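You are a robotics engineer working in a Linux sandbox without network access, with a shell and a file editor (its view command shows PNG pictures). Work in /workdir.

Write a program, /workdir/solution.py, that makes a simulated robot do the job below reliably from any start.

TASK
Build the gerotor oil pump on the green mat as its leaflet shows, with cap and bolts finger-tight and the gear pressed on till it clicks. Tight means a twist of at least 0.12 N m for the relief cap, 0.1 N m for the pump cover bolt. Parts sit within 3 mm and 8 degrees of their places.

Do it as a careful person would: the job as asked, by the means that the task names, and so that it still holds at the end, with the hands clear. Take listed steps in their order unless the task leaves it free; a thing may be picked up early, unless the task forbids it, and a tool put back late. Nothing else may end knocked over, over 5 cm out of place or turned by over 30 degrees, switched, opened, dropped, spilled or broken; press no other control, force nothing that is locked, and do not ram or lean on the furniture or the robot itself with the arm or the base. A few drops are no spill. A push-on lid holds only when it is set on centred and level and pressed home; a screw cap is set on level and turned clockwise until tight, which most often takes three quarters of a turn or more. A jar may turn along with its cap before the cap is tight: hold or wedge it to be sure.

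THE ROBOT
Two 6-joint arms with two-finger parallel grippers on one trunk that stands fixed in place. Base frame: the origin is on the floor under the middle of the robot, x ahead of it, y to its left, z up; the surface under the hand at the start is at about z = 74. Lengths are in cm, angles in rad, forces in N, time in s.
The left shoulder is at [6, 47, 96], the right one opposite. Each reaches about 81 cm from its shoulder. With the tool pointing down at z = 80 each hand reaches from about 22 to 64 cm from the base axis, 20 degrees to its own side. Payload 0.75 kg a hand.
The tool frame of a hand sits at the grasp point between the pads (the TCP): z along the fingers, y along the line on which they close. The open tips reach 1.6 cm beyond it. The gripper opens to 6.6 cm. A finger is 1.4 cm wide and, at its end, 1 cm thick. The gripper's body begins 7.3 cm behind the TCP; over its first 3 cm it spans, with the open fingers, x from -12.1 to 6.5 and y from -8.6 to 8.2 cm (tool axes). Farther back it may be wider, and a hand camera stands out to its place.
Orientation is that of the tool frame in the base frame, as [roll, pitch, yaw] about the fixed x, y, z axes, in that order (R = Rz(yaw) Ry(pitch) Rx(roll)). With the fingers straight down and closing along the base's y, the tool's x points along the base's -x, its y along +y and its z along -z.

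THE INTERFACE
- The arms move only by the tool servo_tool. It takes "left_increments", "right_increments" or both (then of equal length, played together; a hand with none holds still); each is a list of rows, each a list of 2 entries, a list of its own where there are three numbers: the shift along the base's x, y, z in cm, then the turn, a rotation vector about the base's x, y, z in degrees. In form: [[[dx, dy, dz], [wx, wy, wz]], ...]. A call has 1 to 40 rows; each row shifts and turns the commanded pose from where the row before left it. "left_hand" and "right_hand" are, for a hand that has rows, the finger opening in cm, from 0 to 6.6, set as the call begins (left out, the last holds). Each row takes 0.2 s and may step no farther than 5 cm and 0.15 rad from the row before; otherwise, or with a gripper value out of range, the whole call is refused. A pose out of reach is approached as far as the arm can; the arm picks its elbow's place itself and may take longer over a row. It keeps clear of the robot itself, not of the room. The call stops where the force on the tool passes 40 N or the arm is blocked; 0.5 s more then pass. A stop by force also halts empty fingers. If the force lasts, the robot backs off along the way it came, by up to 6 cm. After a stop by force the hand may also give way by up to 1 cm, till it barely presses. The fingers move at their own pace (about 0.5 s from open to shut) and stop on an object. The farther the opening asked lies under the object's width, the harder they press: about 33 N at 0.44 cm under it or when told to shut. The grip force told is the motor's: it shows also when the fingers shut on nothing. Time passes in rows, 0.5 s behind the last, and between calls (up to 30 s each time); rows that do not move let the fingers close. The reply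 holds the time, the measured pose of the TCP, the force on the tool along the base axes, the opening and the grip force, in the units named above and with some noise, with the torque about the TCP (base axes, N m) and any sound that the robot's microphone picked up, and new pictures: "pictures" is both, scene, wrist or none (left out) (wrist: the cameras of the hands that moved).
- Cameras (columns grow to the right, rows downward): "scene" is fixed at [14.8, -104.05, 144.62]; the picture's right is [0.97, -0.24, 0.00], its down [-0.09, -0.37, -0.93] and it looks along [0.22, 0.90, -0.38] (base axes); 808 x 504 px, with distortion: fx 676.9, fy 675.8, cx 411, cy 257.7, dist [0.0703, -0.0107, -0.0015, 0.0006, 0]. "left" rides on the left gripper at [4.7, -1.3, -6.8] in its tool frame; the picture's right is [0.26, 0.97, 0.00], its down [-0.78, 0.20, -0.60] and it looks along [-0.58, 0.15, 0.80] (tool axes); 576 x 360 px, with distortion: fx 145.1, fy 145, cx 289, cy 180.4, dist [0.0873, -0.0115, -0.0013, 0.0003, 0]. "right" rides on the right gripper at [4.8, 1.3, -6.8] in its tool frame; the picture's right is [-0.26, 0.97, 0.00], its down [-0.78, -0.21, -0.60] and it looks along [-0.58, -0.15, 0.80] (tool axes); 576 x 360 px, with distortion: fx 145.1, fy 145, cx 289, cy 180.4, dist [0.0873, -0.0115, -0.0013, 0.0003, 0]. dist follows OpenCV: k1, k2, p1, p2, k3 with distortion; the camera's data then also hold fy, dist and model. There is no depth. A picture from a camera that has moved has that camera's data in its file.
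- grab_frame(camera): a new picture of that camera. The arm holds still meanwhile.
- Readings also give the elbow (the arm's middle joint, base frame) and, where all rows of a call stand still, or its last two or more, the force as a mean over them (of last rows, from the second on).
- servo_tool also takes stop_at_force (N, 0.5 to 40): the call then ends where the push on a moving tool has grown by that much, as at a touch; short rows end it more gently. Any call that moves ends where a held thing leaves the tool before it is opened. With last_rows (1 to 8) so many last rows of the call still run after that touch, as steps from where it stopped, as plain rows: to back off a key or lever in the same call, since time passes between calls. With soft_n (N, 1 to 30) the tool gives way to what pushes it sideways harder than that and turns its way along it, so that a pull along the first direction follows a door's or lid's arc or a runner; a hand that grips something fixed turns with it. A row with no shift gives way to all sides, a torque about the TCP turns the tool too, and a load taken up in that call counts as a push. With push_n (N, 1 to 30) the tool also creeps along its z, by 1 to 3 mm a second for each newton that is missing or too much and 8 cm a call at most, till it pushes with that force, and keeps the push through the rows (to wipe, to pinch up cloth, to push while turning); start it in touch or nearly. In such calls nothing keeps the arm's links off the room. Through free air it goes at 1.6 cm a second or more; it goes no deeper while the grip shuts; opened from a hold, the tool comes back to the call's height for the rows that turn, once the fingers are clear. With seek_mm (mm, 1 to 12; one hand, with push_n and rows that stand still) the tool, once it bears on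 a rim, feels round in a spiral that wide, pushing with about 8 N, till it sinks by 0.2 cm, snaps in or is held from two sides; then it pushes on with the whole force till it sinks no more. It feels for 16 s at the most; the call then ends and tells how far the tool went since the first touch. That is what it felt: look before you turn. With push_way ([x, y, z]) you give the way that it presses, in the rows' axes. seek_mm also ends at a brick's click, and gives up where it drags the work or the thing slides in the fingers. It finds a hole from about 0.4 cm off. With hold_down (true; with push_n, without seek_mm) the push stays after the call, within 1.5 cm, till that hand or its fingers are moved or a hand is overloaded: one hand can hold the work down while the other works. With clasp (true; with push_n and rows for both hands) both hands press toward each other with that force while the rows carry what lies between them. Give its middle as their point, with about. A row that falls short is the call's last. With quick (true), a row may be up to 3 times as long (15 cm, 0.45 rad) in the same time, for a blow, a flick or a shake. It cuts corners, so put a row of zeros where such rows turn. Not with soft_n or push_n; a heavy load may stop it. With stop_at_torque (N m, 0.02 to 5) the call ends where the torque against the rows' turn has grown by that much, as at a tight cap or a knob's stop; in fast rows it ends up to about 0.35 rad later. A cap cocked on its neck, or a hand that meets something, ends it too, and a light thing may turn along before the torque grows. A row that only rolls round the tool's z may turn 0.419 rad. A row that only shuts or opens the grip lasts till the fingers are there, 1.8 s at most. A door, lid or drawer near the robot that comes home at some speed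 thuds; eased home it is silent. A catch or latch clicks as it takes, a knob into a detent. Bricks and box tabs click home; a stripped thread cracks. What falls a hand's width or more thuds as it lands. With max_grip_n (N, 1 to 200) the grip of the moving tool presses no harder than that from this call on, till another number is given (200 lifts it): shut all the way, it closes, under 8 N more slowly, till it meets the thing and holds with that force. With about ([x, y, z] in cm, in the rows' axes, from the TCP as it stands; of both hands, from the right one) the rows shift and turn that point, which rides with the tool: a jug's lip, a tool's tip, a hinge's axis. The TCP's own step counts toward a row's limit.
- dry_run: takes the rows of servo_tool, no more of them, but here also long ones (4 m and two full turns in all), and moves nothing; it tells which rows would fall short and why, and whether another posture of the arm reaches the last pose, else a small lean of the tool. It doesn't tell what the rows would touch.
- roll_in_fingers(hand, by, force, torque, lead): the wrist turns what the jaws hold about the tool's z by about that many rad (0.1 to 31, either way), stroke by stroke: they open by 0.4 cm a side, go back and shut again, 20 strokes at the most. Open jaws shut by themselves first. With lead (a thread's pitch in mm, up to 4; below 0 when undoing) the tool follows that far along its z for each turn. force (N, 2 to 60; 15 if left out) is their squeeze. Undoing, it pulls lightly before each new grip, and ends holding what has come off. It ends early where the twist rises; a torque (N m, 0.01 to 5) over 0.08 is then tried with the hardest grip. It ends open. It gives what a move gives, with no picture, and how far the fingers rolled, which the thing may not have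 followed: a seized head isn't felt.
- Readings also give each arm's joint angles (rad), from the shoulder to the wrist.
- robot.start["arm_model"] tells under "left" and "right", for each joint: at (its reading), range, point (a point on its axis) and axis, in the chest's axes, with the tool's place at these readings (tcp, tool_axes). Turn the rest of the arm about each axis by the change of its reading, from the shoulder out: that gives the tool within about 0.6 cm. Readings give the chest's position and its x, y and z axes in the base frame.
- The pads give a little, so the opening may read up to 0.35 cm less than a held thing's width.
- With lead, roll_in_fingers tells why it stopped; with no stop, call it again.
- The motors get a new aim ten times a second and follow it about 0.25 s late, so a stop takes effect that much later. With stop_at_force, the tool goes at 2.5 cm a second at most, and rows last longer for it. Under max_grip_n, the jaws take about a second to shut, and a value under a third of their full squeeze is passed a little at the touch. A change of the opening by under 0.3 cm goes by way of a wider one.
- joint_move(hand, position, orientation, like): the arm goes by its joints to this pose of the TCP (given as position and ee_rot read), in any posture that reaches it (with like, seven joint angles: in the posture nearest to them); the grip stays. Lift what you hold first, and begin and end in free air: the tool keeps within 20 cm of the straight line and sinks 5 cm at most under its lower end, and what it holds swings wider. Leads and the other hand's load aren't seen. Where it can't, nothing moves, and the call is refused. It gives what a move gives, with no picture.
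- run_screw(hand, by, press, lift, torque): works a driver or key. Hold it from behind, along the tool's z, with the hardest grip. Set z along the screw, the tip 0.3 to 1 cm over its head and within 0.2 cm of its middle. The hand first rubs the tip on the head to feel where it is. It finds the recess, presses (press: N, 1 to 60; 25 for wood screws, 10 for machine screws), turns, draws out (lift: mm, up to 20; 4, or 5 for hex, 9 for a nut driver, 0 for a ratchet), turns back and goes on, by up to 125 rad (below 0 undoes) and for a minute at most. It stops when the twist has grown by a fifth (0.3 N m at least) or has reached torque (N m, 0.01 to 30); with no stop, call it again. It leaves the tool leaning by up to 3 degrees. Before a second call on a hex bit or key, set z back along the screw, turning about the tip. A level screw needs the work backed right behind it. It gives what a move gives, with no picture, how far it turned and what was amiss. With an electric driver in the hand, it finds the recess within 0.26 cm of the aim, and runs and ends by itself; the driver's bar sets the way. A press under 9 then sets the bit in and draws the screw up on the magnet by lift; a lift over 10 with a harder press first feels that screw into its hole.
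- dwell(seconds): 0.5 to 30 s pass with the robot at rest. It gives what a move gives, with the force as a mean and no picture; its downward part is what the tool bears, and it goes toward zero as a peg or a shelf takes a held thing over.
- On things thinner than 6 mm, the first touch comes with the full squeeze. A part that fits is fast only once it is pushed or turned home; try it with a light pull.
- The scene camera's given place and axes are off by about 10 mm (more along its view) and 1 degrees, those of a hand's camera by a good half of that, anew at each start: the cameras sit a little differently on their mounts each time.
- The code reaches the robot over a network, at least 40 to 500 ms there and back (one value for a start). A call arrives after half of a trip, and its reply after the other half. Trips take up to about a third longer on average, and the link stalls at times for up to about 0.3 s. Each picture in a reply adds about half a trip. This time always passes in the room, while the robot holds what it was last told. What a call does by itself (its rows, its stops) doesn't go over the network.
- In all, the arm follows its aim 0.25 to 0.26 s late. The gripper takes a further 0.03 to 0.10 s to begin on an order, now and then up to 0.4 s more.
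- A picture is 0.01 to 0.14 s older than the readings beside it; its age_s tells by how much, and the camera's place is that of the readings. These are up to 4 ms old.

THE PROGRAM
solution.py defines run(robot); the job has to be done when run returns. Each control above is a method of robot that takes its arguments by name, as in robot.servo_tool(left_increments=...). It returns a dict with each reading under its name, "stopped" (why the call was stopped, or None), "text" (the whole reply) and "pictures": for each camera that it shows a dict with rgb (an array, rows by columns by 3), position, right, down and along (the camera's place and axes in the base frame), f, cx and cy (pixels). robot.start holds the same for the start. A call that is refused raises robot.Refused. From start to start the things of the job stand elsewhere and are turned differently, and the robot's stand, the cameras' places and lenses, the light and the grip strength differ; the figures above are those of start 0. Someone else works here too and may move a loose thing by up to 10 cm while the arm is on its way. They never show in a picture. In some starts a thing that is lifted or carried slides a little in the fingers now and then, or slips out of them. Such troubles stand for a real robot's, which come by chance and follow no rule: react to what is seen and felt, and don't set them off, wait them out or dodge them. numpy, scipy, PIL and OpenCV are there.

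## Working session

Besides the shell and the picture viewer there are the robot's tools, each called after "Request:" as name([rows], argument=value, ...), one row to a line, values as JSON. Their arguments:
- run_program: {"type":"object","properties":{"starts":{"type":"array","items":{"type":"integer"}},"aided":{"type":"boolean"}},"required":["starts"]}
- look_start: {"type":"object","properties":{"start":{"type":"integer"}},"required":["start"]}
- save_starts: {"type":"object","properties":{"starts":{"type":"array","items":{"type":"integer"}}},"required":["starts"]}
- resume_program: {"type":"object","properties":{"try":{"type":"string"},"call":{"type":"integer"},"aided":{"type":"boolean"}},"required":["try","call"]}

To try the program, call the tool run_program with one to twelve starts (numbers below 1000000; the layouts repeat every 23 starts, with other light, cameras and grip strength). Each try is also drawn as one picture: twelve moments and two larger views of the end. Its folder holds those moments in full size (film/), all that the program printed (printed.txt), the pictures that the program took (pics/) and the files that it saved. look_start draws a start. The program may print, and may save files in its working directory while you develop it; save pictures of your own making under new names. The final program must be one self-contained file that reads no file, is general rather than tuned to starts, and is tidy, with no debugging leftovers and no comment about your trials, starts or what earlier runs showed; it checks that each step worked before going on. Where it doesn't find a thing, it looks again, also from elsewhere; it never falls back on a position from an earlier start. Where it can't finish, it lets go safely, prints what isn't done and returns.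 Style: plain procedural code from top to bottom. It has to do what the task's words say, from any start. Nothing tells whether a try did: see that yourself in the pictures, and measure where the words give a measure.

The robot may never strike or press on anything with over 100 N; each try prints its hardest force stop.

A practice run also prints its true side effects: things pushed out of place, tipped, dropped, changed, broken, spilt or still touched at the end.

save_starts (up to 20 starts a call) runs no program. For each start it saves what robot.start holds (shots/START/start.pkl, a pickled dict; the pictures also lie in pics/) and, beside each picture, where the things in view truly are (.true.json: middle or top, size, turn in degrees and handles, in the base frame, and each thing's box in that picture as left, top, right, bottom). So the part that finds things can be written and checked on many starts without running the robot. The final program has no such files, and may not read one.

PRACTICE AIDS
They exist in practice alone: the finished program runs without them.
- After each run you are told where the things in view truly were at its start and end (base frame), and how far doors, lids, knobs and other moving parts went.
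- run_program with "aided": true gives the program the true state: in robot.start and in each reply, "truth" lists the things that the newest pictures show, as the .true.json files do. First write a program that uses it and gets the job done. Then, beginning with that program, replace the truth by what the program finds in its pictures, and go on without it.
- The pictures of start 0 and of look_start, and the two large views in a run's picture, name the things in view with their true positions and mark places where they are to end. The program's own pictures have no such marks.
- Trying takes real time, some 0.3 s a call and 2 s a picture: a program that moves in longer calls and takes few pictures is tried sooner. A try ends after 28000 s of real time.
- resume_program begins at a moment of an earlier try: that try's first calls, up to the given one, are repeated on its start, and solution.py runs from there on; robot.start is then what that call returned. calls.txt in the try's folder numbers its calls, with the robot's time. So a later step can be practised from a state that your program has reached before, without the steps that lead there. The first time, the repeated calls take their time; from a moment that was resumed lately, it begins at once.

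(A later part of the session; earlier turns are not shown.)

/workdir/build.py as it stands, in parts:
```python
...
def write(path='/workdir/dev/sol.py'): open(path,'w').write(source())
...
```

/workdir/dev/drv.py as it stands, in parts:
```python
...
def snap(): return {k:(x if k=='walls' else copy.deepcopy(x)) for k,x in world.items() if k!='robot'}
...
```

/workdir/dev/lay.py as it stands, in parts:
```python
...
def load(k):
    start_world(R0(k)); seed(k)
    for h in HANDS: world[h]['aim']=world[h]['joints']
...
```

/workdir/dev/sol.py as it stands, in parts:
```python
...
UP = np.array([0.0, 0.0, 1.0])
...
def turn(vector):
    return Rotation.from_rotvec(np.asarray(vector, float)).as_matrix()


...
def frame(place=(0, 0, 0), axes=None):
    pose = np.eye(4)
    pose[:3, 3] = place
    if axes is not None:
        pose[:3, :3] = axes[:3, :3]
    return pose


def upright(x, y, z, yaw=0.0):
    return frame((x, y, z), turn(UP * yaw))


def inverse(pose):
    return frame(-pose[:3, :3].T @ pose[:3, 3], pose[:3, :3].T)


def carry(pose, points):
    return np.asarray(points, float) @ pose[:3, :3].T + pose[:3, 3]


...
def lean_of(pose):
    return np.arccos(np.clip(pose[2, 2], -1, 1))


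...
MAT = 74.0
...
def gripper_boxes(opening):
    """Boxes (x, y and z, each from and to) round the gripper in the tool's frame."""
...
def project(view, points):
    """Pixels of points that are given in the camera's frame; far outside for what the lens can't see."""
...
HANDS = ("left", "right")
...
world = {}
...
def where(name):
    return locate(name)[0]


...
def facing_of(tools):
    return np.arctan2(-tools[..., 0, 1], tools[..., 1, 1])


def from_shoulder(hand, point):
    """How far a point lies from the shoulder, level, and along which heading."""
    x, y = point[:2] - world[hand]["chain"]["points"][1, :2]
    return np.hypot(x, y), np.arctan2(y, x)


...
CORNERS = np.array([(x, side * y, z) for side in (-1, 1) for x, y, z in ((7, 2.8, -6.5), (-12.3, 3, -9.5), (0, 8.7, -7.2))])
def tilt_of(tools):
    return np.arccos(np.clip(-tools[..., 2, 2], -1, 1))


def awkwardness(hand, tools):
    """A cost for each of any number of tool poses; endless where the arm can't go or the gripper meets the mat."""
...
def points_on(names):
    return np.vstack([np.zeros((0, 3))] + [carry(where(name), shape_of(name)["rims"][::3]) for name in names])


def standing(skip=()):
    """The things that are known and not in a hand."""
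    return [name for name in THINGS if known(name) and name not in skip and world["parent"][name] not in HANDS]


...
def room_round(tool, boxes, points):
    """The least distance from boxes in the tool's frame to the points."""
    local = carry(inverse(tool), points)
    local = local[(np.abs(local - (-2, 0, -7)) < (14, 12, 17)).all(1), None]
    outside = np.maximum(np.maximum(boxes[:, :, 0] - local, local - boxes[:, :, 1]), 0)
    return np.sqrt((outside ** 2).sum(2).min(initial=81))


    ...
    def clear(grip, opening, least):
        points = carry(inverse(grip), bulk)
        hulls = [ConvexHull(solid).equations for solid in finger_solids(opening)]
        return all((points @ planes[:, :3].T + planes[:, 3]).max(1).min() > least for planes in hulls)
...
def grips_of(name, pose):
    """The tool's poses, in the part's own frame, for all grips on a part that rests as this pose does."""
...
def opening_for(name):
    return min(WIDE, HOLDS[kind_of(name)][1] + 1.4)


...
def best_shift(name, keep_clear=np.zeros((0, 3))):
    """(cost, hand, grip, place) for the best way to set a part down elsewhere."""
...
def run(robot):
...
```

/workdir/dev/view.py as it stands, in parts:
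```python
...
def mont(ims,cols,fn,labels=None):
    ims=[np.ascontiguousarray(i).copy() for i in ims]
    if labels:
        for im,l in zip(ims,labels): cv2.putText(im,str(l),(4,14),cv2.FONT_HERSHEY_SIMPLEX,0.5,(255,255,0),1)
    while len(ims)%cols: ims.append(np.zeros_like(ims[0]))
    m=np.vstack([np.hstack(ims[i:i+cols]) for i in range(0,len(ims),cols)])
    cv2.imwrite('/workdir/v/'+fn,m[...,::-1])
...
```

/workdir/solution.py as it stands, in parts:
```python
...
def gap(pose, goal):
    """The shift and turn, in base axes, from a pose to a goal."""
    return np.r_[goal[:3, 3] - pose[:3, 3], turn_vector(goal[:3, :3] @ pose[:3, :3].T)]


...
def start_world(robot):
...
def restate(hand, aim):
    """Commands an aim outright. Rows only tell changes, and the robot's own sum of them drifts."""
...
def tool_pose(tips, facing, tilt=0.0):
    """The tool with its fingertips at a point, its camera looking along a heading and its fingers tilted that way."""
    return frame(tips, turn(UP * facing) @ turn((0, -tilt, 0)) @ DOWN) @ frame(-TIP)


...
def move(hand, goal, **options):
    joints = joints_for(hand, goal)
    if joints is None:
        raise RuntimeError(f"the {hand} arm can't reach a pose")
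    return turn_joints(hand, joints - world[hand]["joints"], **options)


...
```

View /workdir/v/mont.png

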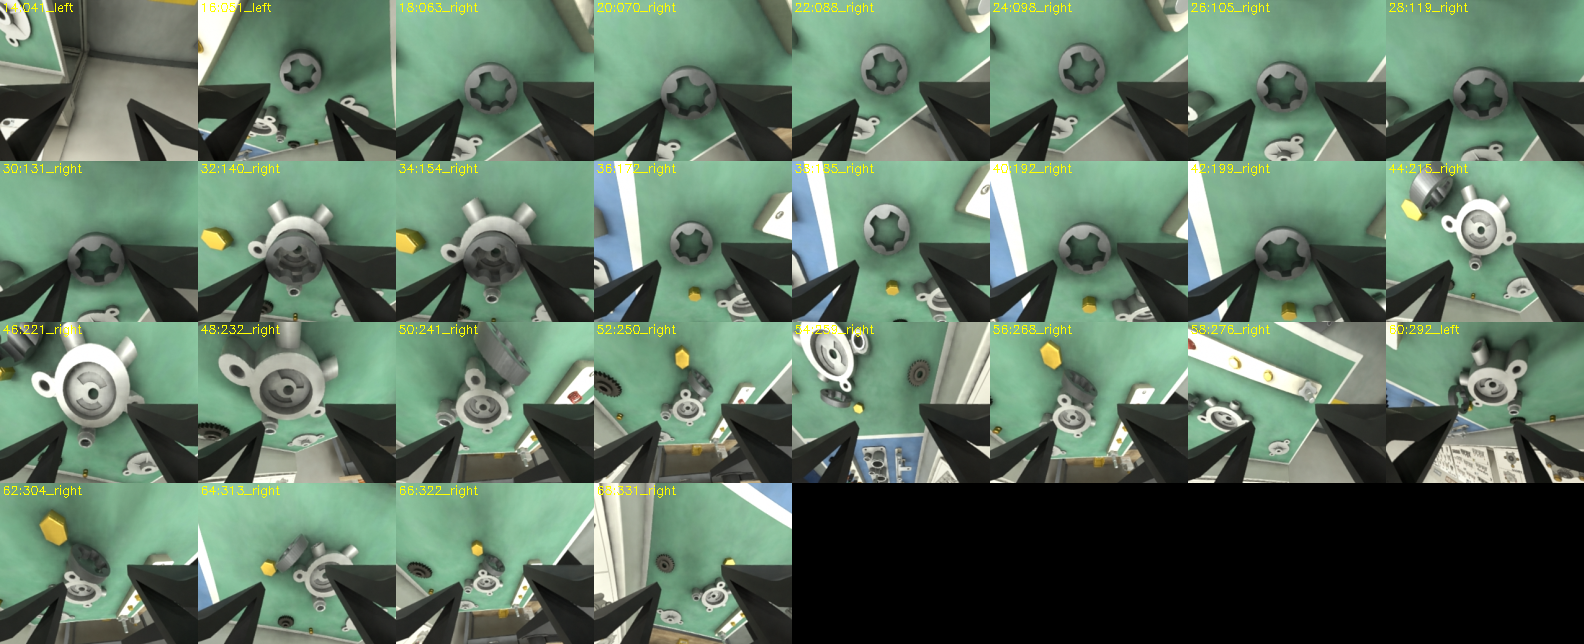

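```bash
cd /workdir/dev; export OMP_NUM_THREADS=1 OPENBLAS_NUM_THREADS=1; sed -n 60,100p drv.py | cut -c1-220; grep -n "def gripper_boxes" -A16 ../src/*.py | cut -d- -f3-; cat > t_state.py <<'EOF'
"""load the world of a run at a picture, into the planner mock"""
from mock import *
def state(run,call):
    S=pickle.load(open(f'/workdir/runs/{run[:3]}_start{run[4:]}/snap.pkl','rb')); S=S['snap'] if isinstance(S,dict) else S
    s=[s for s in S if s['call']>=call][0]; load(0); r=world['robot']; world.clear(); world.update(copy.deepcopy(s['after']),robot=r); return S
def why(n,count=12):
    P=where(n); g=grips_of(n,P); print(n,'at',P[:3,3].round(1),'axis',P[:3,2],'in rack frame',carry(inverse(where('rack')),P[:3,3])[:2].round(1),'main',world['main'])
    for h in HANDS:
        T=P@g; a=awkwardness(h,T); ok=np.flatnonzero(np.isfinite(a)); B=gripper_boxes(opening_for(n)); W=world['walls']; nw=54*36
        if not len(ok): print('   ',h,'dist %.1f none'%from_shoulder(h,P[:3,3])[0]); continue
        S={o:points_on([o]) for o in standing([n])}; S['leaf']=W[:nw]; S['kit']=W[nw:]
        def hit(t):
            r={o:room_round(t,B,p) for o,p in S.items()}; o=min(r,key=r.get); return r[o],'%s%d'%(o[:4],np.argmin([room_round(t,b[None],S[o]) for b in B]))
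        R=sorted([(*hit(T[i]),i) for i in ok],reverse=True)
        print('   ',h,'dist %.1f'%from_shoulder(h,P[:3,3])[0],len(ok),' '.join('%.0f/%.0f,%s:%.1f'%(np.degrees(tilt_of(T[i])),np.degrees(facing_of(T[i])),w,r) for r,w,i in R[:count]))
    p=best_shift(n); print('   plan',p[0],p[1],p[1] and (p[3][:3,3],np.degrees(lean_of(p[3])),np.degrees(tilt_of(P@p[2]))))
EOF
python3 - <<'EOF'
from t_state import *
state('035_1026',195); why('plunger')
P=where('plunger'); m=carry(P,UP*.8); world['pose']['plunger']=upright(*m[:2],MAT); why('plunger')
print(world['mat'][1], carry(inverse(where('rack')),world['mat'][0][:3,3]))
EOF
cd ..; python3 - <<'EOF'
import glob,cv2,numpy as np,re
fs=sorted(glob.glob('runs/035_start1026/pics/*.png'),key=lambda f:int(re.findall(r'pics/(\d+)',f)[0]))
fs=[f for f in fs if 195<int(re.findall(r'pics/(\d+)',f)[0])<235][:6]; print(fs)
o=[cv2.imread(f)[20:280,110:470] for f in fs]
cv2.imwrite('v/mont.png',np.vstack([np.hstack(o[:3]),np.hstack(o[3:6])]))
EOF
```

```text
        p=dict(s['picture']); p['rgb']=cv2.imencode('.png',np.asarray(p['rgb']))[1]; s['picture']=p
    for i in range(0,len(S),40): pickle.dump(S[i:i+40],open(f'snap{i//40:02d}.pkl','wb'))
def load_snaps(run):
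    import glob,os
    d=glob.glob(f'/workdir/runs/*{run}')[-1]
    if os.path.exists(d+'/snap.pkl'): return pickle.load(open(d+'/snap.pkl','rb'))
    S=[s for f in sorted(glob.glob(d+'/snap*.pkl')) for s in pickle.load(open(f,'rb'))]
    for s in S: s['picture']['rgb']=cv2.imdecode(s['picture']['rgb'],1)
    return S
def begin(robot):
    sys.stdout=open('out.txt','w',buffering=1); D['t0']=time.time()
def end():
    flush(); dump_snaps(); pickle.dump(D.get('moves',[]),open('moves.pkl','wb')); print('calls',D['calls'],'pics',D['n'],'real',round(time.time()-D['t0']),'cpu',round(time.process_time()),'sim',D.get('last',{}).get('time
def truth_init(robot):
    T=robot.start['truth']; s=[1,1,.02,.002,.002,.1]
    for t in T:
        if t['name'] in NAMES: n=NAMES[t['name']]; set_node(n,None,true_pose(n,t),s)
def seed(start):
    st=pickle.load(open(f'/workdir/shots/{start%23}/start.pkl','rb'))
    import json,glob
    seen={}
    for f in sorted(glob.glob(f'/workdir/shots/{start%23}/pics/*.true.json')):
        d=json.load(open(f)); d=d if isinstance(d,list) else d.get('things',d)
        for t in d: seen[(t['name'],tuple(t['centre']))]=t
    s=[.3,.3,.02,.002,.002,.05]
    for t in seen.values():
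        if t['name'] in NAMES: n=NAMES[t['name']]; set_node(n,None,true_pose(n,t),s)
    i=where('inner rotor')[:3,3]
    for k,t in enumerate(sorted([t for t in seen.values() if t['name']=='pump cover bolt'],key=lambda t:length(i-t['centre']))): set_node(f'bolt {k+1}',None,true_pose('bolt 1',t),s)
    set_node('rack',None,upright(i[0],i[1],74,yaw_of(where('spring'))),s)
    for n,h in RACK_HOLES.items(): set_node(n,'rack',h,[.08,.08,.03,.003,.003,.05])
    outline_mat(carry(where('rack'),[(x,y,0) for x in (-6.5,35.5) for y in (-6,33)]*2))
def start_no():
    import os; return int(os.getcwd().split('start')[-1].split('_')[0])
def resume(robot,run,call):
    import glob
    S=pickle.load(open(glob.glob(f'/workdir/runs/*{run}/snap.pkl')[-1],'rb')); s=[s for s in S if s['call']<=call][-1]
    world.clear(); world.update(s['after'],robot=robot); D['calls']=call; sol.take_readings(robot.start); D['last']=robot.start
../src/s3_parts.py:86:def gripper_boxes(opening):
    """Boxes (x, y and z, each from and to) round the gripper in the tool's frame."""
    pieces = (0.8, 0.9, 0.3, 1.67), (1.35, 1.5, -1.4, 0.3), (2.0, 2.6, -3.5, -1.4), (2.5, 3.6, -7.3, -3.5)
    fingers = [(-x, x, opening / 2, opening / 2 + y, z0, z1) for x, y, z0, z1 in pieces]
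    return np.array(fingers + [(x0, x1, -y1, -y0, z0, z1) for x0, x1, y0, y1, z0, z1 in fingers]
                    + [(-2.8, 2.8, -8.7, 8.7, -11, -7.2), (2.8, 7.0, -2.8, 2.8, -9.5, -6.5),
                       (-12.3, -2.8, -3, 3, -16, -9.5), (-3.2, 3.2, -3.5, 3.5, -22, -11)]).reshape(-1, 3, 2)
['runs/035_start1026/pics/198_left.png', 'runs/035_start1026/pics/204_left.png', 'runs/035_start1026/pics/206_left.png', 'runs/035_start1026/pics/215_left.png', 'runs/035_start1026/pics/219_left.png', 'runs/035_start1026/pics/225_left.png']Traceback (most recent call last):
  File "<stdin>", line 2, in <module>
  File "/workdir/dev/t_state.py", line 4, in state
    S=pickle.load(open(f'/workdir/runs/{run[:3]}_start{run[4:]}/snap.pkl','rb')); S=S['snap'] if isinstance(S,dict) else S
                  ~~~~^^^^^^^^^^^^^^^^^^^^^^^^^^^^^^^^^^^^^^^^^^^^^^^^^^^^^^^^^
FileNotFoundError: [Errno 2] No such file or directory: '/workdir/runs/035_start1026/snap.pkl'
```

View /workdir/v/mont.png

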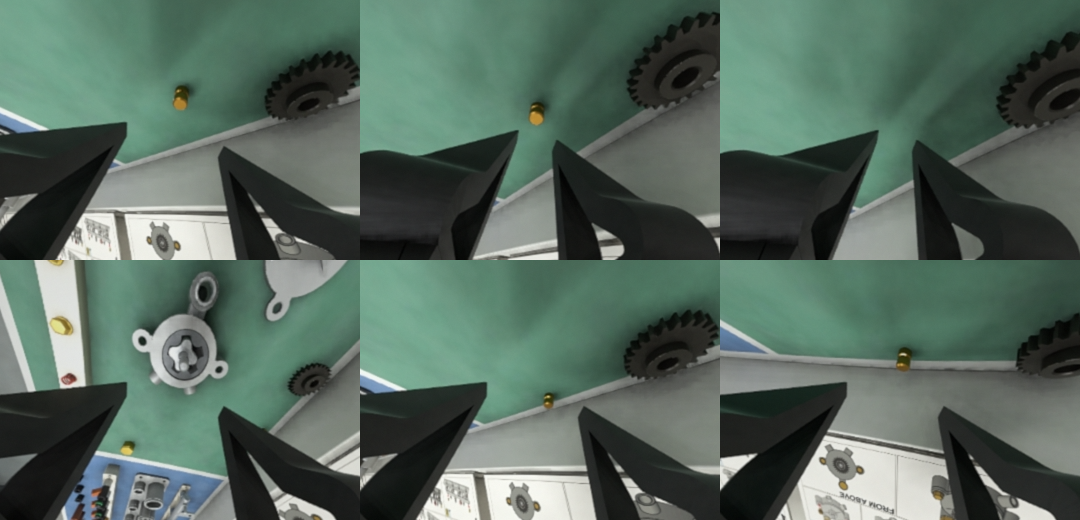

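```bash
cd /workdir/dev; export OMP_NUM_THREADS=1 OPENBLAS_NUM_THREADS=1; python3 - <<'EOF'
s=open('t_state.py').read()
s=s.replace('''    S=pickle.load(open(f'/workdir/runs/{run[:3]}_start{run[4:]}/snap.pkl','rb')); S=S['snap'] if isinstance(S,dict) else S
    s=[s for s in S if s['call']>=call][0];''','''    for f in sorted(glob.glob(f'/workdir/runs/{run[:3]}_start{run[4:]}/snap*.pkl')):
        S=pickle.load(open(f,'rb'))
        if S[-1]['call']>=call: break
    s=[s for s in S if s['call']>=call][0];''')
open('t_state.py','w').write(s)
EOF
python3 - <<'EOF'
from t_state import *
state('035_1026',234); why('plunger')
P=where('plunger'); m=carry(P,UP*.8); world['pose']['plunger']=upright(*m[:2],MAT); why('plunger')
print(world['mat'][1], carry(inverse(where('rack')),world['mat'][0][:3,3]))
state('035_1024',215)
for yaw in (151,151+90,151+180,151+270):
    ax=turn(UP*np.radians(yaw))@turn((0,np.pi/2,0)); world['pose']['outer rotor']=frame(np.array([43.8,-23.25,76.76])-.7*ax[:,2],ax); why('outer rotor',8)
EOF
```

```text
plunger at [67.7 17.7 74.6] axis [-0.94 -0.33 -0.  ] in rack frame [20.8 33.2] main left
    left dist 68.2 none
    right dist 89.4 none
   plan inf None None
plunger at [66.9 17.4 74. ] axis [0. 0. 1.] in rack frame [20.5 32.5] main left
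    left dist 67.7 21 46/12,leaf1:0.0 40/12,leaf1:0.0 46/-12,leaf0:0.0 40/-12,leaf0:0.0 33/-12,leaf0:0.0 27/-12,leaf0:0.0 40/-24,leaf0:0.0 33/-24,leaf0:0.0 27/-24,leaf0:0.0 40/-36,leaf0:0.0 33/-36,leaf0:0.0 27/-36,leaf0:0.0
    right dist 88.7 none
   plan inf None None
[21.75 19.75] [14.83 13.46  0.08]
outer rotor at [ 44.4 -23.6  76.8] axis [-0.87  0.48  0.  ] in rack frame [23.9 11.8] main right
    left dist 80.4 none
    right dist 45.0 20 14/151,body4:0.0 46/151,body4:0.0 40/151,body4:0.0 33/151,body4:0.0 27/151,body4:0.0 21/151,body4:0.0 14/151,body4:0.0 7/151,body4:0.0
   plan inf None None
outer rotor at [ 44.1 -22.6  76.8] axis [-0.48 -0.87  0.  ] in rack frame [22.9 11.6] main right
    left dist 79.4 none
    right dist 45.3 15 0/61,cap4:0.6 7/61,cap4:0.5 14/61,cap4:0.5 14/61,cap4:0.4 21/61,cap4:0.4 14/-119,cap0:0.4 27/61,cap4:0.4 33/61,cap4:0.3
   plan 10.525619817668463 right (array([ 38.24, -27.49,  76.75]), np.float64(89.99999999999999), np.float64(0.0))
outer rotor at [ 43.2 -22.9  76.8] axis [ 0.87 -0.48  0.  ] in rack frame [23.2 10.6] main right
    left dist 79.2 none
    right dist 44.3 18 40/151,body4:0.0 27/151,body4:0.0 14/151,body4:0.0 21/151,body4:0.0 14/151,body4:0.0 7/151,body4:0.0 0/151,body4:0.0 40/-29,body0:0.0
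   plan inf None None
outer rotor at [ 43.5 -23.9  76.8] axis [0.48 0.87 0.  ] in rack frame [24.2 10.9] main right
    left dist 80.1 none
    right dist 44.0 13 0/61,cap4:0.6 7/61,body0:0.5 14/61,body0:0.5 14/61,cap4:0.5 40/61,body0:0.5 33/61,body0:0.4 21/61,body0:0.4 27/61,body0:0.4
   plan 6.787730110910477 right (array([ 52.06, -31.34,  74.  ]), np.float64(0.0), np.float64(39.534087864026816))
```

```bash
cd /workdir/dev; export OMP_NUM_THREADS=1 OPENBLAS_NUM_THREADS=1; python3 - <<'EOF'
from t_state import *
import os
for d in sorted(glob.glob('/workdir/runs/03[15]_start*')):
    run=os.path.basename(d).replace('start','')
    try: state(run,120)
    except Exception as e: print(run,e); continue
    P,half=world['mat']; B=inverse(where('rack'))
    back=np.sign(carry(B,P[:3,3])[1]); c=carry(B,carry(P,[(-half[0],half[1],0),(half[0],half[1],0),(0,-half[1],0)]))
    print(run,'back edge %.2f %.2f front %.2f sides %.2f %.2f'%(c[0,1],c[1,1],c[2,1],c[0,0],c[1,0]),end=' | ' if int(run[-1])%2 else '\n')
EOF
echo; python3 - <<'EOF'
import json,glob
for k in (14,15,0):
  for f in glob.glob(f'/workdir/shots/{k}/pics/*.true.json'):
    d=json.load(open(f)); d=d if isinstance(d,list) else d.get('things',d)
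    for t in d:
        if 'leaflet' in t['name']: print(k,t)
EOF
grep -n "def finger_solids" -B3 -A12 ../src/*.py | cut -d- -f3-
```

```text
031_943 back edge 33.22 33.27 front -6.26 sides -6.99 36.51 | 031_945 back edge 33.52 33.55 front -5.97 sides -7.17 36.33 | 031_947 back edge 33.34 33.35 front -6.16 sides -6.97 36.53 | 031_948 back edge 33.24 33.33 front -6.21 sides -6.99 36.51
031_952 back edge 33.24 33.34 front -5.71 sides -7.57 35.93
031_954 back edge 33.40 33.37 front -6.11 sides -7.26 36.74
031_957 back edge 33.36 33.28 front -6.18 sides -7.66 36.34 | 031_958 back edge 33.44 33.62 front -6.47 sides -7.24 36.76
031_960 back edge 33.33 33.43 front -6.12 sides -7.67 36.33
031_963 back edge 33.26 33.38 front -5.68 sides -7.27 36.73 | 031_964 back edge 33.33 33.34 front -6.16 sides -7.01 36.99
031_965 back edge 33.22 33.29 front -6.24 sides -7.23 36.77 | 035_1023 back edge 33.41 33.50 front -6.05 sides -7.06 36.44 | 035_1024 back edge 33.30 33.25 front -6.23 sides -8.53 35.47
035_1025 back edge 33.57 33.54 front -5.95 sides -7.13 36.37 | 035_1026 back edge 33.18 33.20 front -6.31 sides -6.96 36.54
035_1027 back edge 33.55 33.63 front -6.41 sides -7.12 36.88 | 035_1028 back edge 33.30 33.38 front -6.16 sides -7.09 36.41
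035_1029 back edge 33.37 33.39 front -6.12 sides -7.14 36.86 | 035_1030 back edge 33.50 33.52 front -5.99 sides -7.41 36.59
035_1031 back edge 33.25 33.36 front -6.20 sides -7.44 36.56 | 035_1032 back edge 33.29 33.32 front -6.20 sides -7.24 36.76
035_1034 back edge 33.28 33.32 front -6.20 sides -7.32 36.68
035_1056 back edge 33.22 33.29 front -6.24 sides -7.09 36.91

14 {'name': 'oil pump leaflet', 'centre': [73.0, 30.2, 95.3], 'size': [42.0, 19.3, 26.5], 'yaw': -44.0, 'tilt': 0, 'foot_top_z': [82.0, 108.5], 'box': [575, 169, 819, 380]}
14 {'name': 'oil pump leaflet', 'centre': [73.0, 30.2, 95.3], 'size': [42.0, 19.3, 26.5], 'yaw': -44.0, 'tilt': 0, 'foot_top_z': [82.0, 108.5], 'box': [433, 148, 600, 275]}
14 {'name': 'oil pump leaflet', 'centre': [73.0, 30.2, 95.3], 'size': [42.0, 19.3, 26.5], 'yaw': -44.0, 'tilt': 0, 'foot_top_z': [82.0, 108.5], 'box': [195, 197, 401, 365]}
15 {'name': 'oil pump leaflet', 'centre': [72.4, 30.2, 95.3], 'size': [42.0, 19.3, 26.5], 'yaw': -46.0, 'tilt': 0, 'foot_top_z': [82.0, 108.5], 'box': [528, 175, 794, 419]}
15 {'name': 'oil pump leaflet', 'centre': [72.4, 30.2, 95.3], 'size': [42.0, 19.3, 26.5], 'yaw': -46.0, 'tilt': 0, 'foot_top_z': [82.0, 108.5], 'box': [364, 193, 570, 372]}
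15 {'name': 'oil pump leaflet', 'centre': [72.4, 30.2, 95.3], 'size': [42.0, 19.3, 26.5], 'yaw': -46.0, 'tilt': 0, 'foot_top_z': [82.0, 108.5], 'box': [159, 179, 384, 366]}
    return SHAPES[kind_of(name)]


../src/s3_parts.py:68:def finger_solids(opening):
    """The corners of four convex pieces that make up the two fingers."""
    return [np.array([(x, side * (opening / 2 + y), z) for z, x0, x1, y0, y1 in cuts for x in (x0, x1) for y in (y0, y1)])
            for side in (-1, 1) for cuts in zip(FINGER, FINGER[1:])]


def finger_outline(opening):
    """The fingers' edges against the background, and the way out at each point."""
    edges, outward = [], []
    for side in (-1, 1):
        for label, (ends, way) in enumerate(zip(FINGER_EDGES, ((0, 0, 1), (0, -1, 0), (0, 1, 0)))):
            a, b = (np.array(ends) + (0, opening / 2, 0)) * (1, side, 1)
            points = np.linspace(a, b, int(length(b - a) / 0.1))
```

```bash
cd /workdir/dev; export OMP_NUM_THREADS=1 OPENBLAS_NUM_THREADS=1; python3 - <<'EOF'
from t_state import *
out=[]
for run,call in (('035_1026',186),('035_1026',190),('035_1026',195),('035_1026',170)):
    S=state(run,call); s=[s for s in S if s['call']>=call][0]; p=dict(s['picture']); p['rgb']=cv2.imdecode(p['rgb'],1)
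    v=drv._hv(s['hand'],p); cam=v['back']@inverse(where(s['hand']))@where('rack'); k=3
    im=cv2.resize(p['rgb'],None,fx=k,fy=k,interpolation=cv2.INTER_CUBIC)[...,::-1].copy()
    for y,z,c in ((33.5,0,(0,255,0)),(34.5,0,(0,0,255)),(35.5,0,(255,0,0)),(34.5,8,(0,0,255)),(35.8,8,(255,0,255))):
        for q in project(v,carry(cam,[(x,y,z) for x in np.arange(5,36,1.)])): cv2.circle(im,tuple(int(a) for a in (q+.5)*k),1,c,-1)
    out.append(im[330:750,480:1230])
cv2.imwrite('../v/mont.png',np.vstack([np.hstack(out[:2]),np.hstack(out[2:])]))
EOF
```

```text
(no output)
```

View /workdir/v/mont.png

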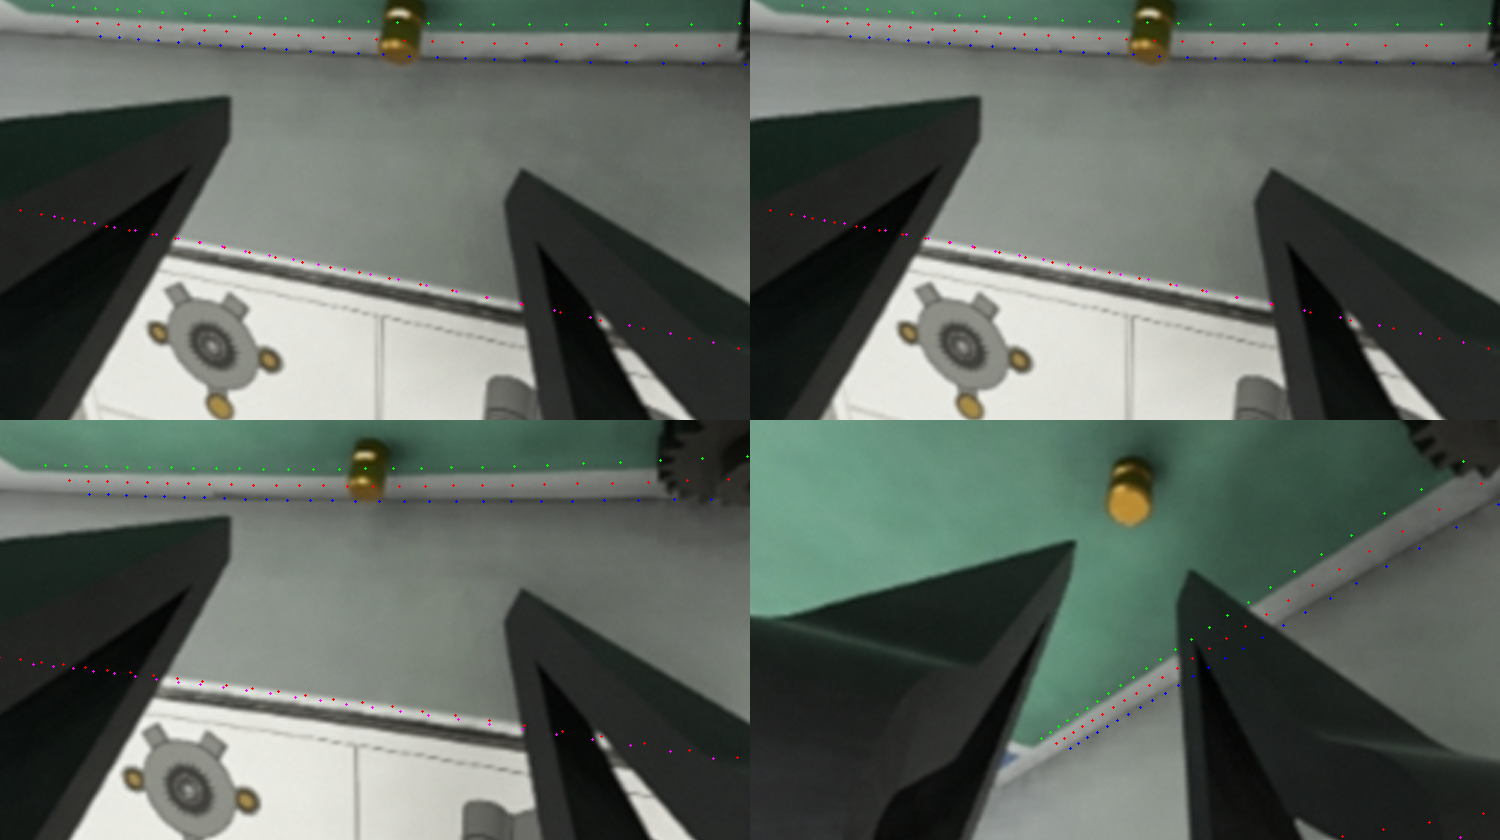

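```bash
cd /workdir; grep -l "robot's body" runs/0[23]*/out.txt | tr '\n' ' '; cat > dev/p_trunk.py <<'EOF'
from drv import *
def go(robot):
    sys.stdout=open('out.txt','w',buffering=1); start_world(robot); R=[]
    h='right'; restate(h,world[h]['joints']); restate('left',world['left']['joints'])
    move('left',tool_pose((24,34,104),-.7)); move(h,tool_pose((38,-10,90),.8)); S=world[h]['read']
    for x in (20,22.5,25,27.5):
        for y in (-18,-6,4,10,16):
            for off in (0,-1.1,1.1):
                for t in (0,.4,.8):
                    T=tool_pose((x,y,75),from_shoulder(h,np.array([x,y]))[1]+off,t)
                    if not np.isfinite(awkwardness(h,T)): continue
                    M=frame((8,-4,6))@T; rows=[[g[:3].tolist(),np.degrees(g[3:]).tolist()] for g in (gap(S,M),gap(M,T))]
                    try: r=robot.dry_run(right_increments=rows)['text']
                    except robot.Refused as e: r='REFUSED '+str(e)
                    R.append((x,y,off,t,T,r)); print(x,y,off,t,r[:230].replace('\n',' | '))
    pickle.dump(R,open('R.pkl','wb'))
EOF
printf "import sys; sys.path.insert(0,'/workdir/dev')\nimport p_trunk as T\ndef run(robot): T.go(robot)\n" > solution.py
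```

```text
runs/024_start451/out.txt runs/035_start1027/out.txt 
```

Request:
run_program(starts=[15], aided=true)

```text
start 15: the program ran to its end; ended at 20 s after 112 calls; force stops 0; side effects: none; picture: runs/036_start15/film.png
truly, at the start (base frame, cm): pump body middle [57.2, 7.9, 76.0], turned -38.0 degrees; outer rotor middle [42.1, 11.7, 74.7], turned 27.0 degrees; inner rotor with shaft middle [30.0, 8.9, 78.2], turned -20.0 degrees; pump cover middle [45.9, 25.3, 75.0], turned -154.0 degrees; brass relief plunger middle [54.6, -2.4, 74.8], turned 103.0 degrees; red relief spring middle [43.8, -4.9, 76.1], turned -45.0 degrees; pump cover bolt middle [35.7, 3.2, 75.8], turned -45.0 degrees; pump cover bolt middle [39.6, -0.7, 75.8], turned -45.0 degrees; relief cap middle [59.6, 22.0, 74.9], turned 2.0 degrees; drive gear middle [48.6, 0.5, 74.9], turned -53.0 degrees; oil pump leaflet middle [72.4, 30.2, 95.3], turned -46.0 degrees
truly, at the end (base frame, cm): pump body middle [57.2, 7.9, 76.0], turned -38.0 degrees; outer rotor middle [42.1, 11.7, 74.7], turned 27.0 degrees; pump cover middle [45.9, 25.3, 75.0], turned -154.0 degrees; brass relief plunger middle [54.6, -2.4, 74.8], turned 103.0 degrees; red relief spring middle [43.8, -4.9, 76.1], turned -45.0 degrees; pump cover bolt middle [35.7, 3.2, 75.8], turned -45.0 degrees; pump cover bolt middle [39.6, -0.7, 75.8], turned -45.0 degrees; relief cap middle [59.6, 22.0, 74.9], turned 2.0 degrees; drive gear middle [48.6, 0.5, 74.9], turned -53.0 degrees; injector grommet middle [58.5, -21.7, 74.7], turned -45.0 degrees; fuel injector middle [63.6, -17.3, 78.3], turned -45.0 degrees; injector grommet middle [62.0, -25.3, 74.7], turned -45.0 degrees; injector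 grommet middle [65.6, -28.8, 74.7], turned -45.0 degrees; injector grommet middle [69.1, -32.4, 74.7], turned -45.0 degrees
```

```bash
cd /workdir; cp /tmp/solution_034.py solution.py; head -3 runs/036_start15/out.txt; grep -m2 body runs/036_start15/out.txt; cd dev; python3 - <<'EOF'
from lay import *
load(15); R=pickle.load(open('../runs/036_start15/R.pkl','rb')); import re,collections
G=collections.defaultdict(list)
for x,y,off,t,T,r in R:
    m=re.search(r"body; short by ([\d.]+)",r)
    G[x,y].append('%+.0f/%.0f:%s'%(off,10*t,m.group(1) if m else '?' if 'short by' in r or 'REF' in r else '.'))
for k,v in G.items(): print(k,*v)
EOF
```

```text
20 -18 0 0 right hand would fall short: row 2 (row 2: the arm would meet the robot's body; short by 4.6 cm and 0.0 rad; no clear posture reaches the last pose from here)
20 -18 -1.1 0 right hand would fall short: row 2 (row 2: the arm would meet the robot's body; short by 0.5 cm and 0.0 rad; no clear posture reaches the last pose from here; it does with the tool turned by [-0.192, 0.175, 0.0] rad about the base
20 -18 -1.1 0.4 right hand would fall short: row 2 (row 2: the arm would meet the robot's body; short by 5.0 cm and 0.0 rad; no clear posture reaches the last pose from here)
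20 -18 0 0 right hand would fall short: row 2 (row 2: the arm would meet the robot's body; short by 4.6 cm and 0.0 rad; no clear posture reaches the last pose from here)
20 -18 -1.1 0 right hand would fall short: row 2 (row 2: the arm would meet the robot's body; short by 0.5 cm and 0.0 rad; no clear posture reaches the last pose from here; it does with the tool turned by [-0.192, 0.175, 0.0] rad about the base
(20, -18) +0/0:4.6 -1/0:0.5 -1/4:5.0 +1/0:4.6 +1/4:3.2
(20, -6) +0/0:4.5 -1/0:1.4 -1/4:5.0 -1/8:0.3 +1/0:4.2 +1/4:2.7 +1/8:1.2
(20, 4) +0/0:4.6 +0/4:6.2 -1/0:1.7 -1/4:5.1 -1/8:0.4 +1/0:4.2 +1/4:2.4 +1/8:0.8
(20, 10) +0/0:4.7 +0/4:6.0 -1/0:2.0 -1/4:5.1 -1/8:0.5 +1/0:4.2 +1/4:2.3 +1/8:0.6
(20, 16) +0/4:6.0
(22.5, -18) +0/0:2.0 -1/0:. -1/4:4.8 +1/0:2.1 +1/4:.
(22.5, -6) +0/0:1.9 -1/0:. -1/4:4.8 -1/8:9.2 +1/0:1.9 +1/4:. +1/8:.
(22.5, 4) +0/0:2.0 +0/4:3.3 -1/0:. -1/4:4.8 -1/8:9.2 +1/0:1.8 +1/4:. +1/8:.
(22.5, 10) +0/4:3.2 -1/4:4.8 -1/8:9.0 +1/4:. +1/8:.
(22.5, 16) +0/4:3.1
(25, -18) +0/0:. -1/0:. -1/4:2.9 +1/0:. +1/4:.
(25, -6) +0/0:. -1/0:. -1/4:3.4 -1/8:5.6 +1/0:. +1/4:. +1/8:.
(25, 4) +0/0:. +0/4:2.1 -1/0:. -1/4:3.4 -1/8:5.6 +1/0:. +1/4:. +1/8:.
(25, 10) +0/4:2.1 -1/4:3.4 -1/8:5.7 +1/4:. +1/8:.
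(25, 16) +0/4:2.0
(27.5, -18) +0/0:. -1/0:. -1/4:. +1/0:. +1/4:.
(27.5, -6) +0/0:. +0/4:. -1/0:. -1/4:. -1/8:2.5 +1/0:. +1/4:. +1/8:.
(27.5, 4) +0/0:. +0/4:. -1/0:. -1/4:. -1/8:2.5 +1/0:. +1/4:. +1/8:.
(27.5, 10) +0/4:. -1/4:. -1/8:2.5 +1/4:. +1/8:.
(27.5, 16) +0/4:.
```

```bash
cd /workdir/dev; python3 - <<'EOF'
from lay import *
load(15); R=pickle.load(open('../runs/036_start15/R.pkl','rb'))
def feat(T,P): return carry(T,P)[:,0].min()
ok=np.array(['short by' not in r for *_,r in R])
for back in (16,20,22,25):
  for pad in (0,2,3,4,5):
    f=np.array([min(feat(T,CORNERS),carry(T,(0,0,-back))[0]-pad) for *_,T,r in R])
    print(back,pad,'max bad %.1f min ok %.1f lost %d'%(f[~ok].max(),f[ok].min(),(f[ok]<f[~ok].max()).sum()),end=' | ')
  print()
for (x,y,off,t,T,r),o in zip(R,ok):
    if y==4 and x>22: print(x,off,t,o,'corners',carry(T,CORNERS)[:,0].round(1),'wrist',carry(T,(0,0,-20)).round(1))
EOF
```

```text
16 0 max bad 17.5 min ok 14.3 lost 13 | 16 2 max bad 17.5 min ok 14.3 lost 13 | 16 3 max bad 17.5 min ok 14.3 lost 13 | 16 4 max bad 17.5 min ok 14.3 lost 17 | 16 5 max bad 17.5 min ok 14.3 lost 17 | 
20 0 max bad 17.5 min ok 14.3 lost 13 | 20 2 max bad 17.5 min ok 14.3 lost 17 | 20 3 max bad 17.5 min ok 14.3 lost 17 | 20 4 max bad 17.5 min ok 14.3 lost 17 | 20 5 max bad 17.5 min ok 14.2 lost 17 | 
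22 0 max bad 17.5 min ok 14.3 lost 13 | 22 2 max bad 17.5 min ok 14.3 lost 17 | 22 3 max bad 17.5 min ok 14.3 lost 17 | 22 4 max bad 17.5 min ok 14.3 lost 17 | 22 5 max bad 17.5 min ok 13.5 lost 17 | 
25 0 max bad 17.5 min ok 14.3 lost 17 | 25 2 max bad 17.5 min ok 14.3 lost 17 | 25 3 max bad 17.5 min ok 14.3 lost 17 | 25 4 max bad 17.5 min ok 13.3 lost 17 | 25 5 max bad 17.5 min ok 12.3 lost 17 | 
22.5 0 0 False corners [23.1 29.2 30.8 17.7 23.5 14.3] wrist [22.6  4.2 96.7]
22.5 0 0.4 False corners [22.3 27.6 29.8 16.9 21.8 13.2] wrist [20.  -3.9 95. ]
22.5 -1.1 0 True corners [16.2 35.3 24.1 15.3 34.4 21.3] wrist [22.7  4.  96.7]
22.5 -1.1 0.4 False corners [13.6 30.  20.6 12.7 29.1 17.9] wrist [14.3  2.7 95. ]
22.5 -1.1 0.8 False corners [12.5 23.7 17.7 11.6 22.7 15. ] wrist [ 7.3  1.6 90.2]
22.5 1.1 0 False corners [29.3 15.8 28.5 25.3 11.5 16.2] wrist [22.4  4.1 96.7]
22.5 1.1 0.4 True corners [31.2 19.6 31.  27.2 15.3 18.7] wrist [28.4 -1.8 95. ]
22.5 1.1 0.8 True corners [32.  24.1 33.1 28.  19.9 20.8] wrist [33.4 -6.9 90.2]
25 0 0 True corners [25.2 32.2 33.2 20.  26.5 16.9] wrist [25.1  4.2 96.7]
25 0 0.4 False corners [24.3 30.3 32.  19.1 24.7 15.7] wrist [22.1 -3.7 95. ]
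25 -1.1 0 True corners [18.6 37.8 26.2 17.9 37.1 24.2] wrist [25.2  4.  96.7]
25 -1.1 0.4 False corners [15.9 32.4 22.7 15.3 31.8 20.8] wrist [16.8  3.1 95. ]
25 -1.1 0.8 False corners [14.8 26.  19.8 14.1 25.3 17.8] wrist [ 9.7  2.2 90.2]
25 1.1 0 True corners [31.7 18.8 31.3 27.5 14.3 18.5] wrist [24.9  4.1 96.7]
25 1.1 0.4 True corners [33.5 22.4 33.6 29.3 17.9 20.8] wrist [30.6 -2.1 95. ]
25 1.1 0.8 True corners [34.2 26.7 35.6 30.1 22.3 22.8] wrist [35.4 -7.3 90.2]
27.5 0 0 True corners [27.4 35.1 35.6 22.3 29.6 19.6] wrist [27.6  4.2 96.7]
27.5 0 0.4 True corners [26.4 33.  34.2 21.2 27.5 18.2] wrist [24.3 -3.6 95. ]
27.5 -1.1 0 True corners [20.9 40.2 28.3 20.5 39.7 27.1] wrist [27.7  4.  96.7]
27.5 -1.1 0.4 True corners [18.3 34.9 24.9 17.9 34.4 23.6] wrist [19.3  3.4 95. ]
27.5 -1.1 0.8 False corners [17.1 28.4 21.9 16.7 28.  20.7] wrist [12.1  2.9 90.2]
27.5 1.1 0 True corners [34.  21.7 34.  29.8 17.2 20.7] wrist [27.4  4.1 96.7]
27.5 1.1 0.4 True corners [35.7 25.2 36.3 31.5 20.6 23. ] wrist [32.8 -2.3 95. ]
27.5 1.1 0.8 True corners [36.5 29.3 38.2 32.2 24.8 24.9] wrist [37.4 -7.8 90.2]
```

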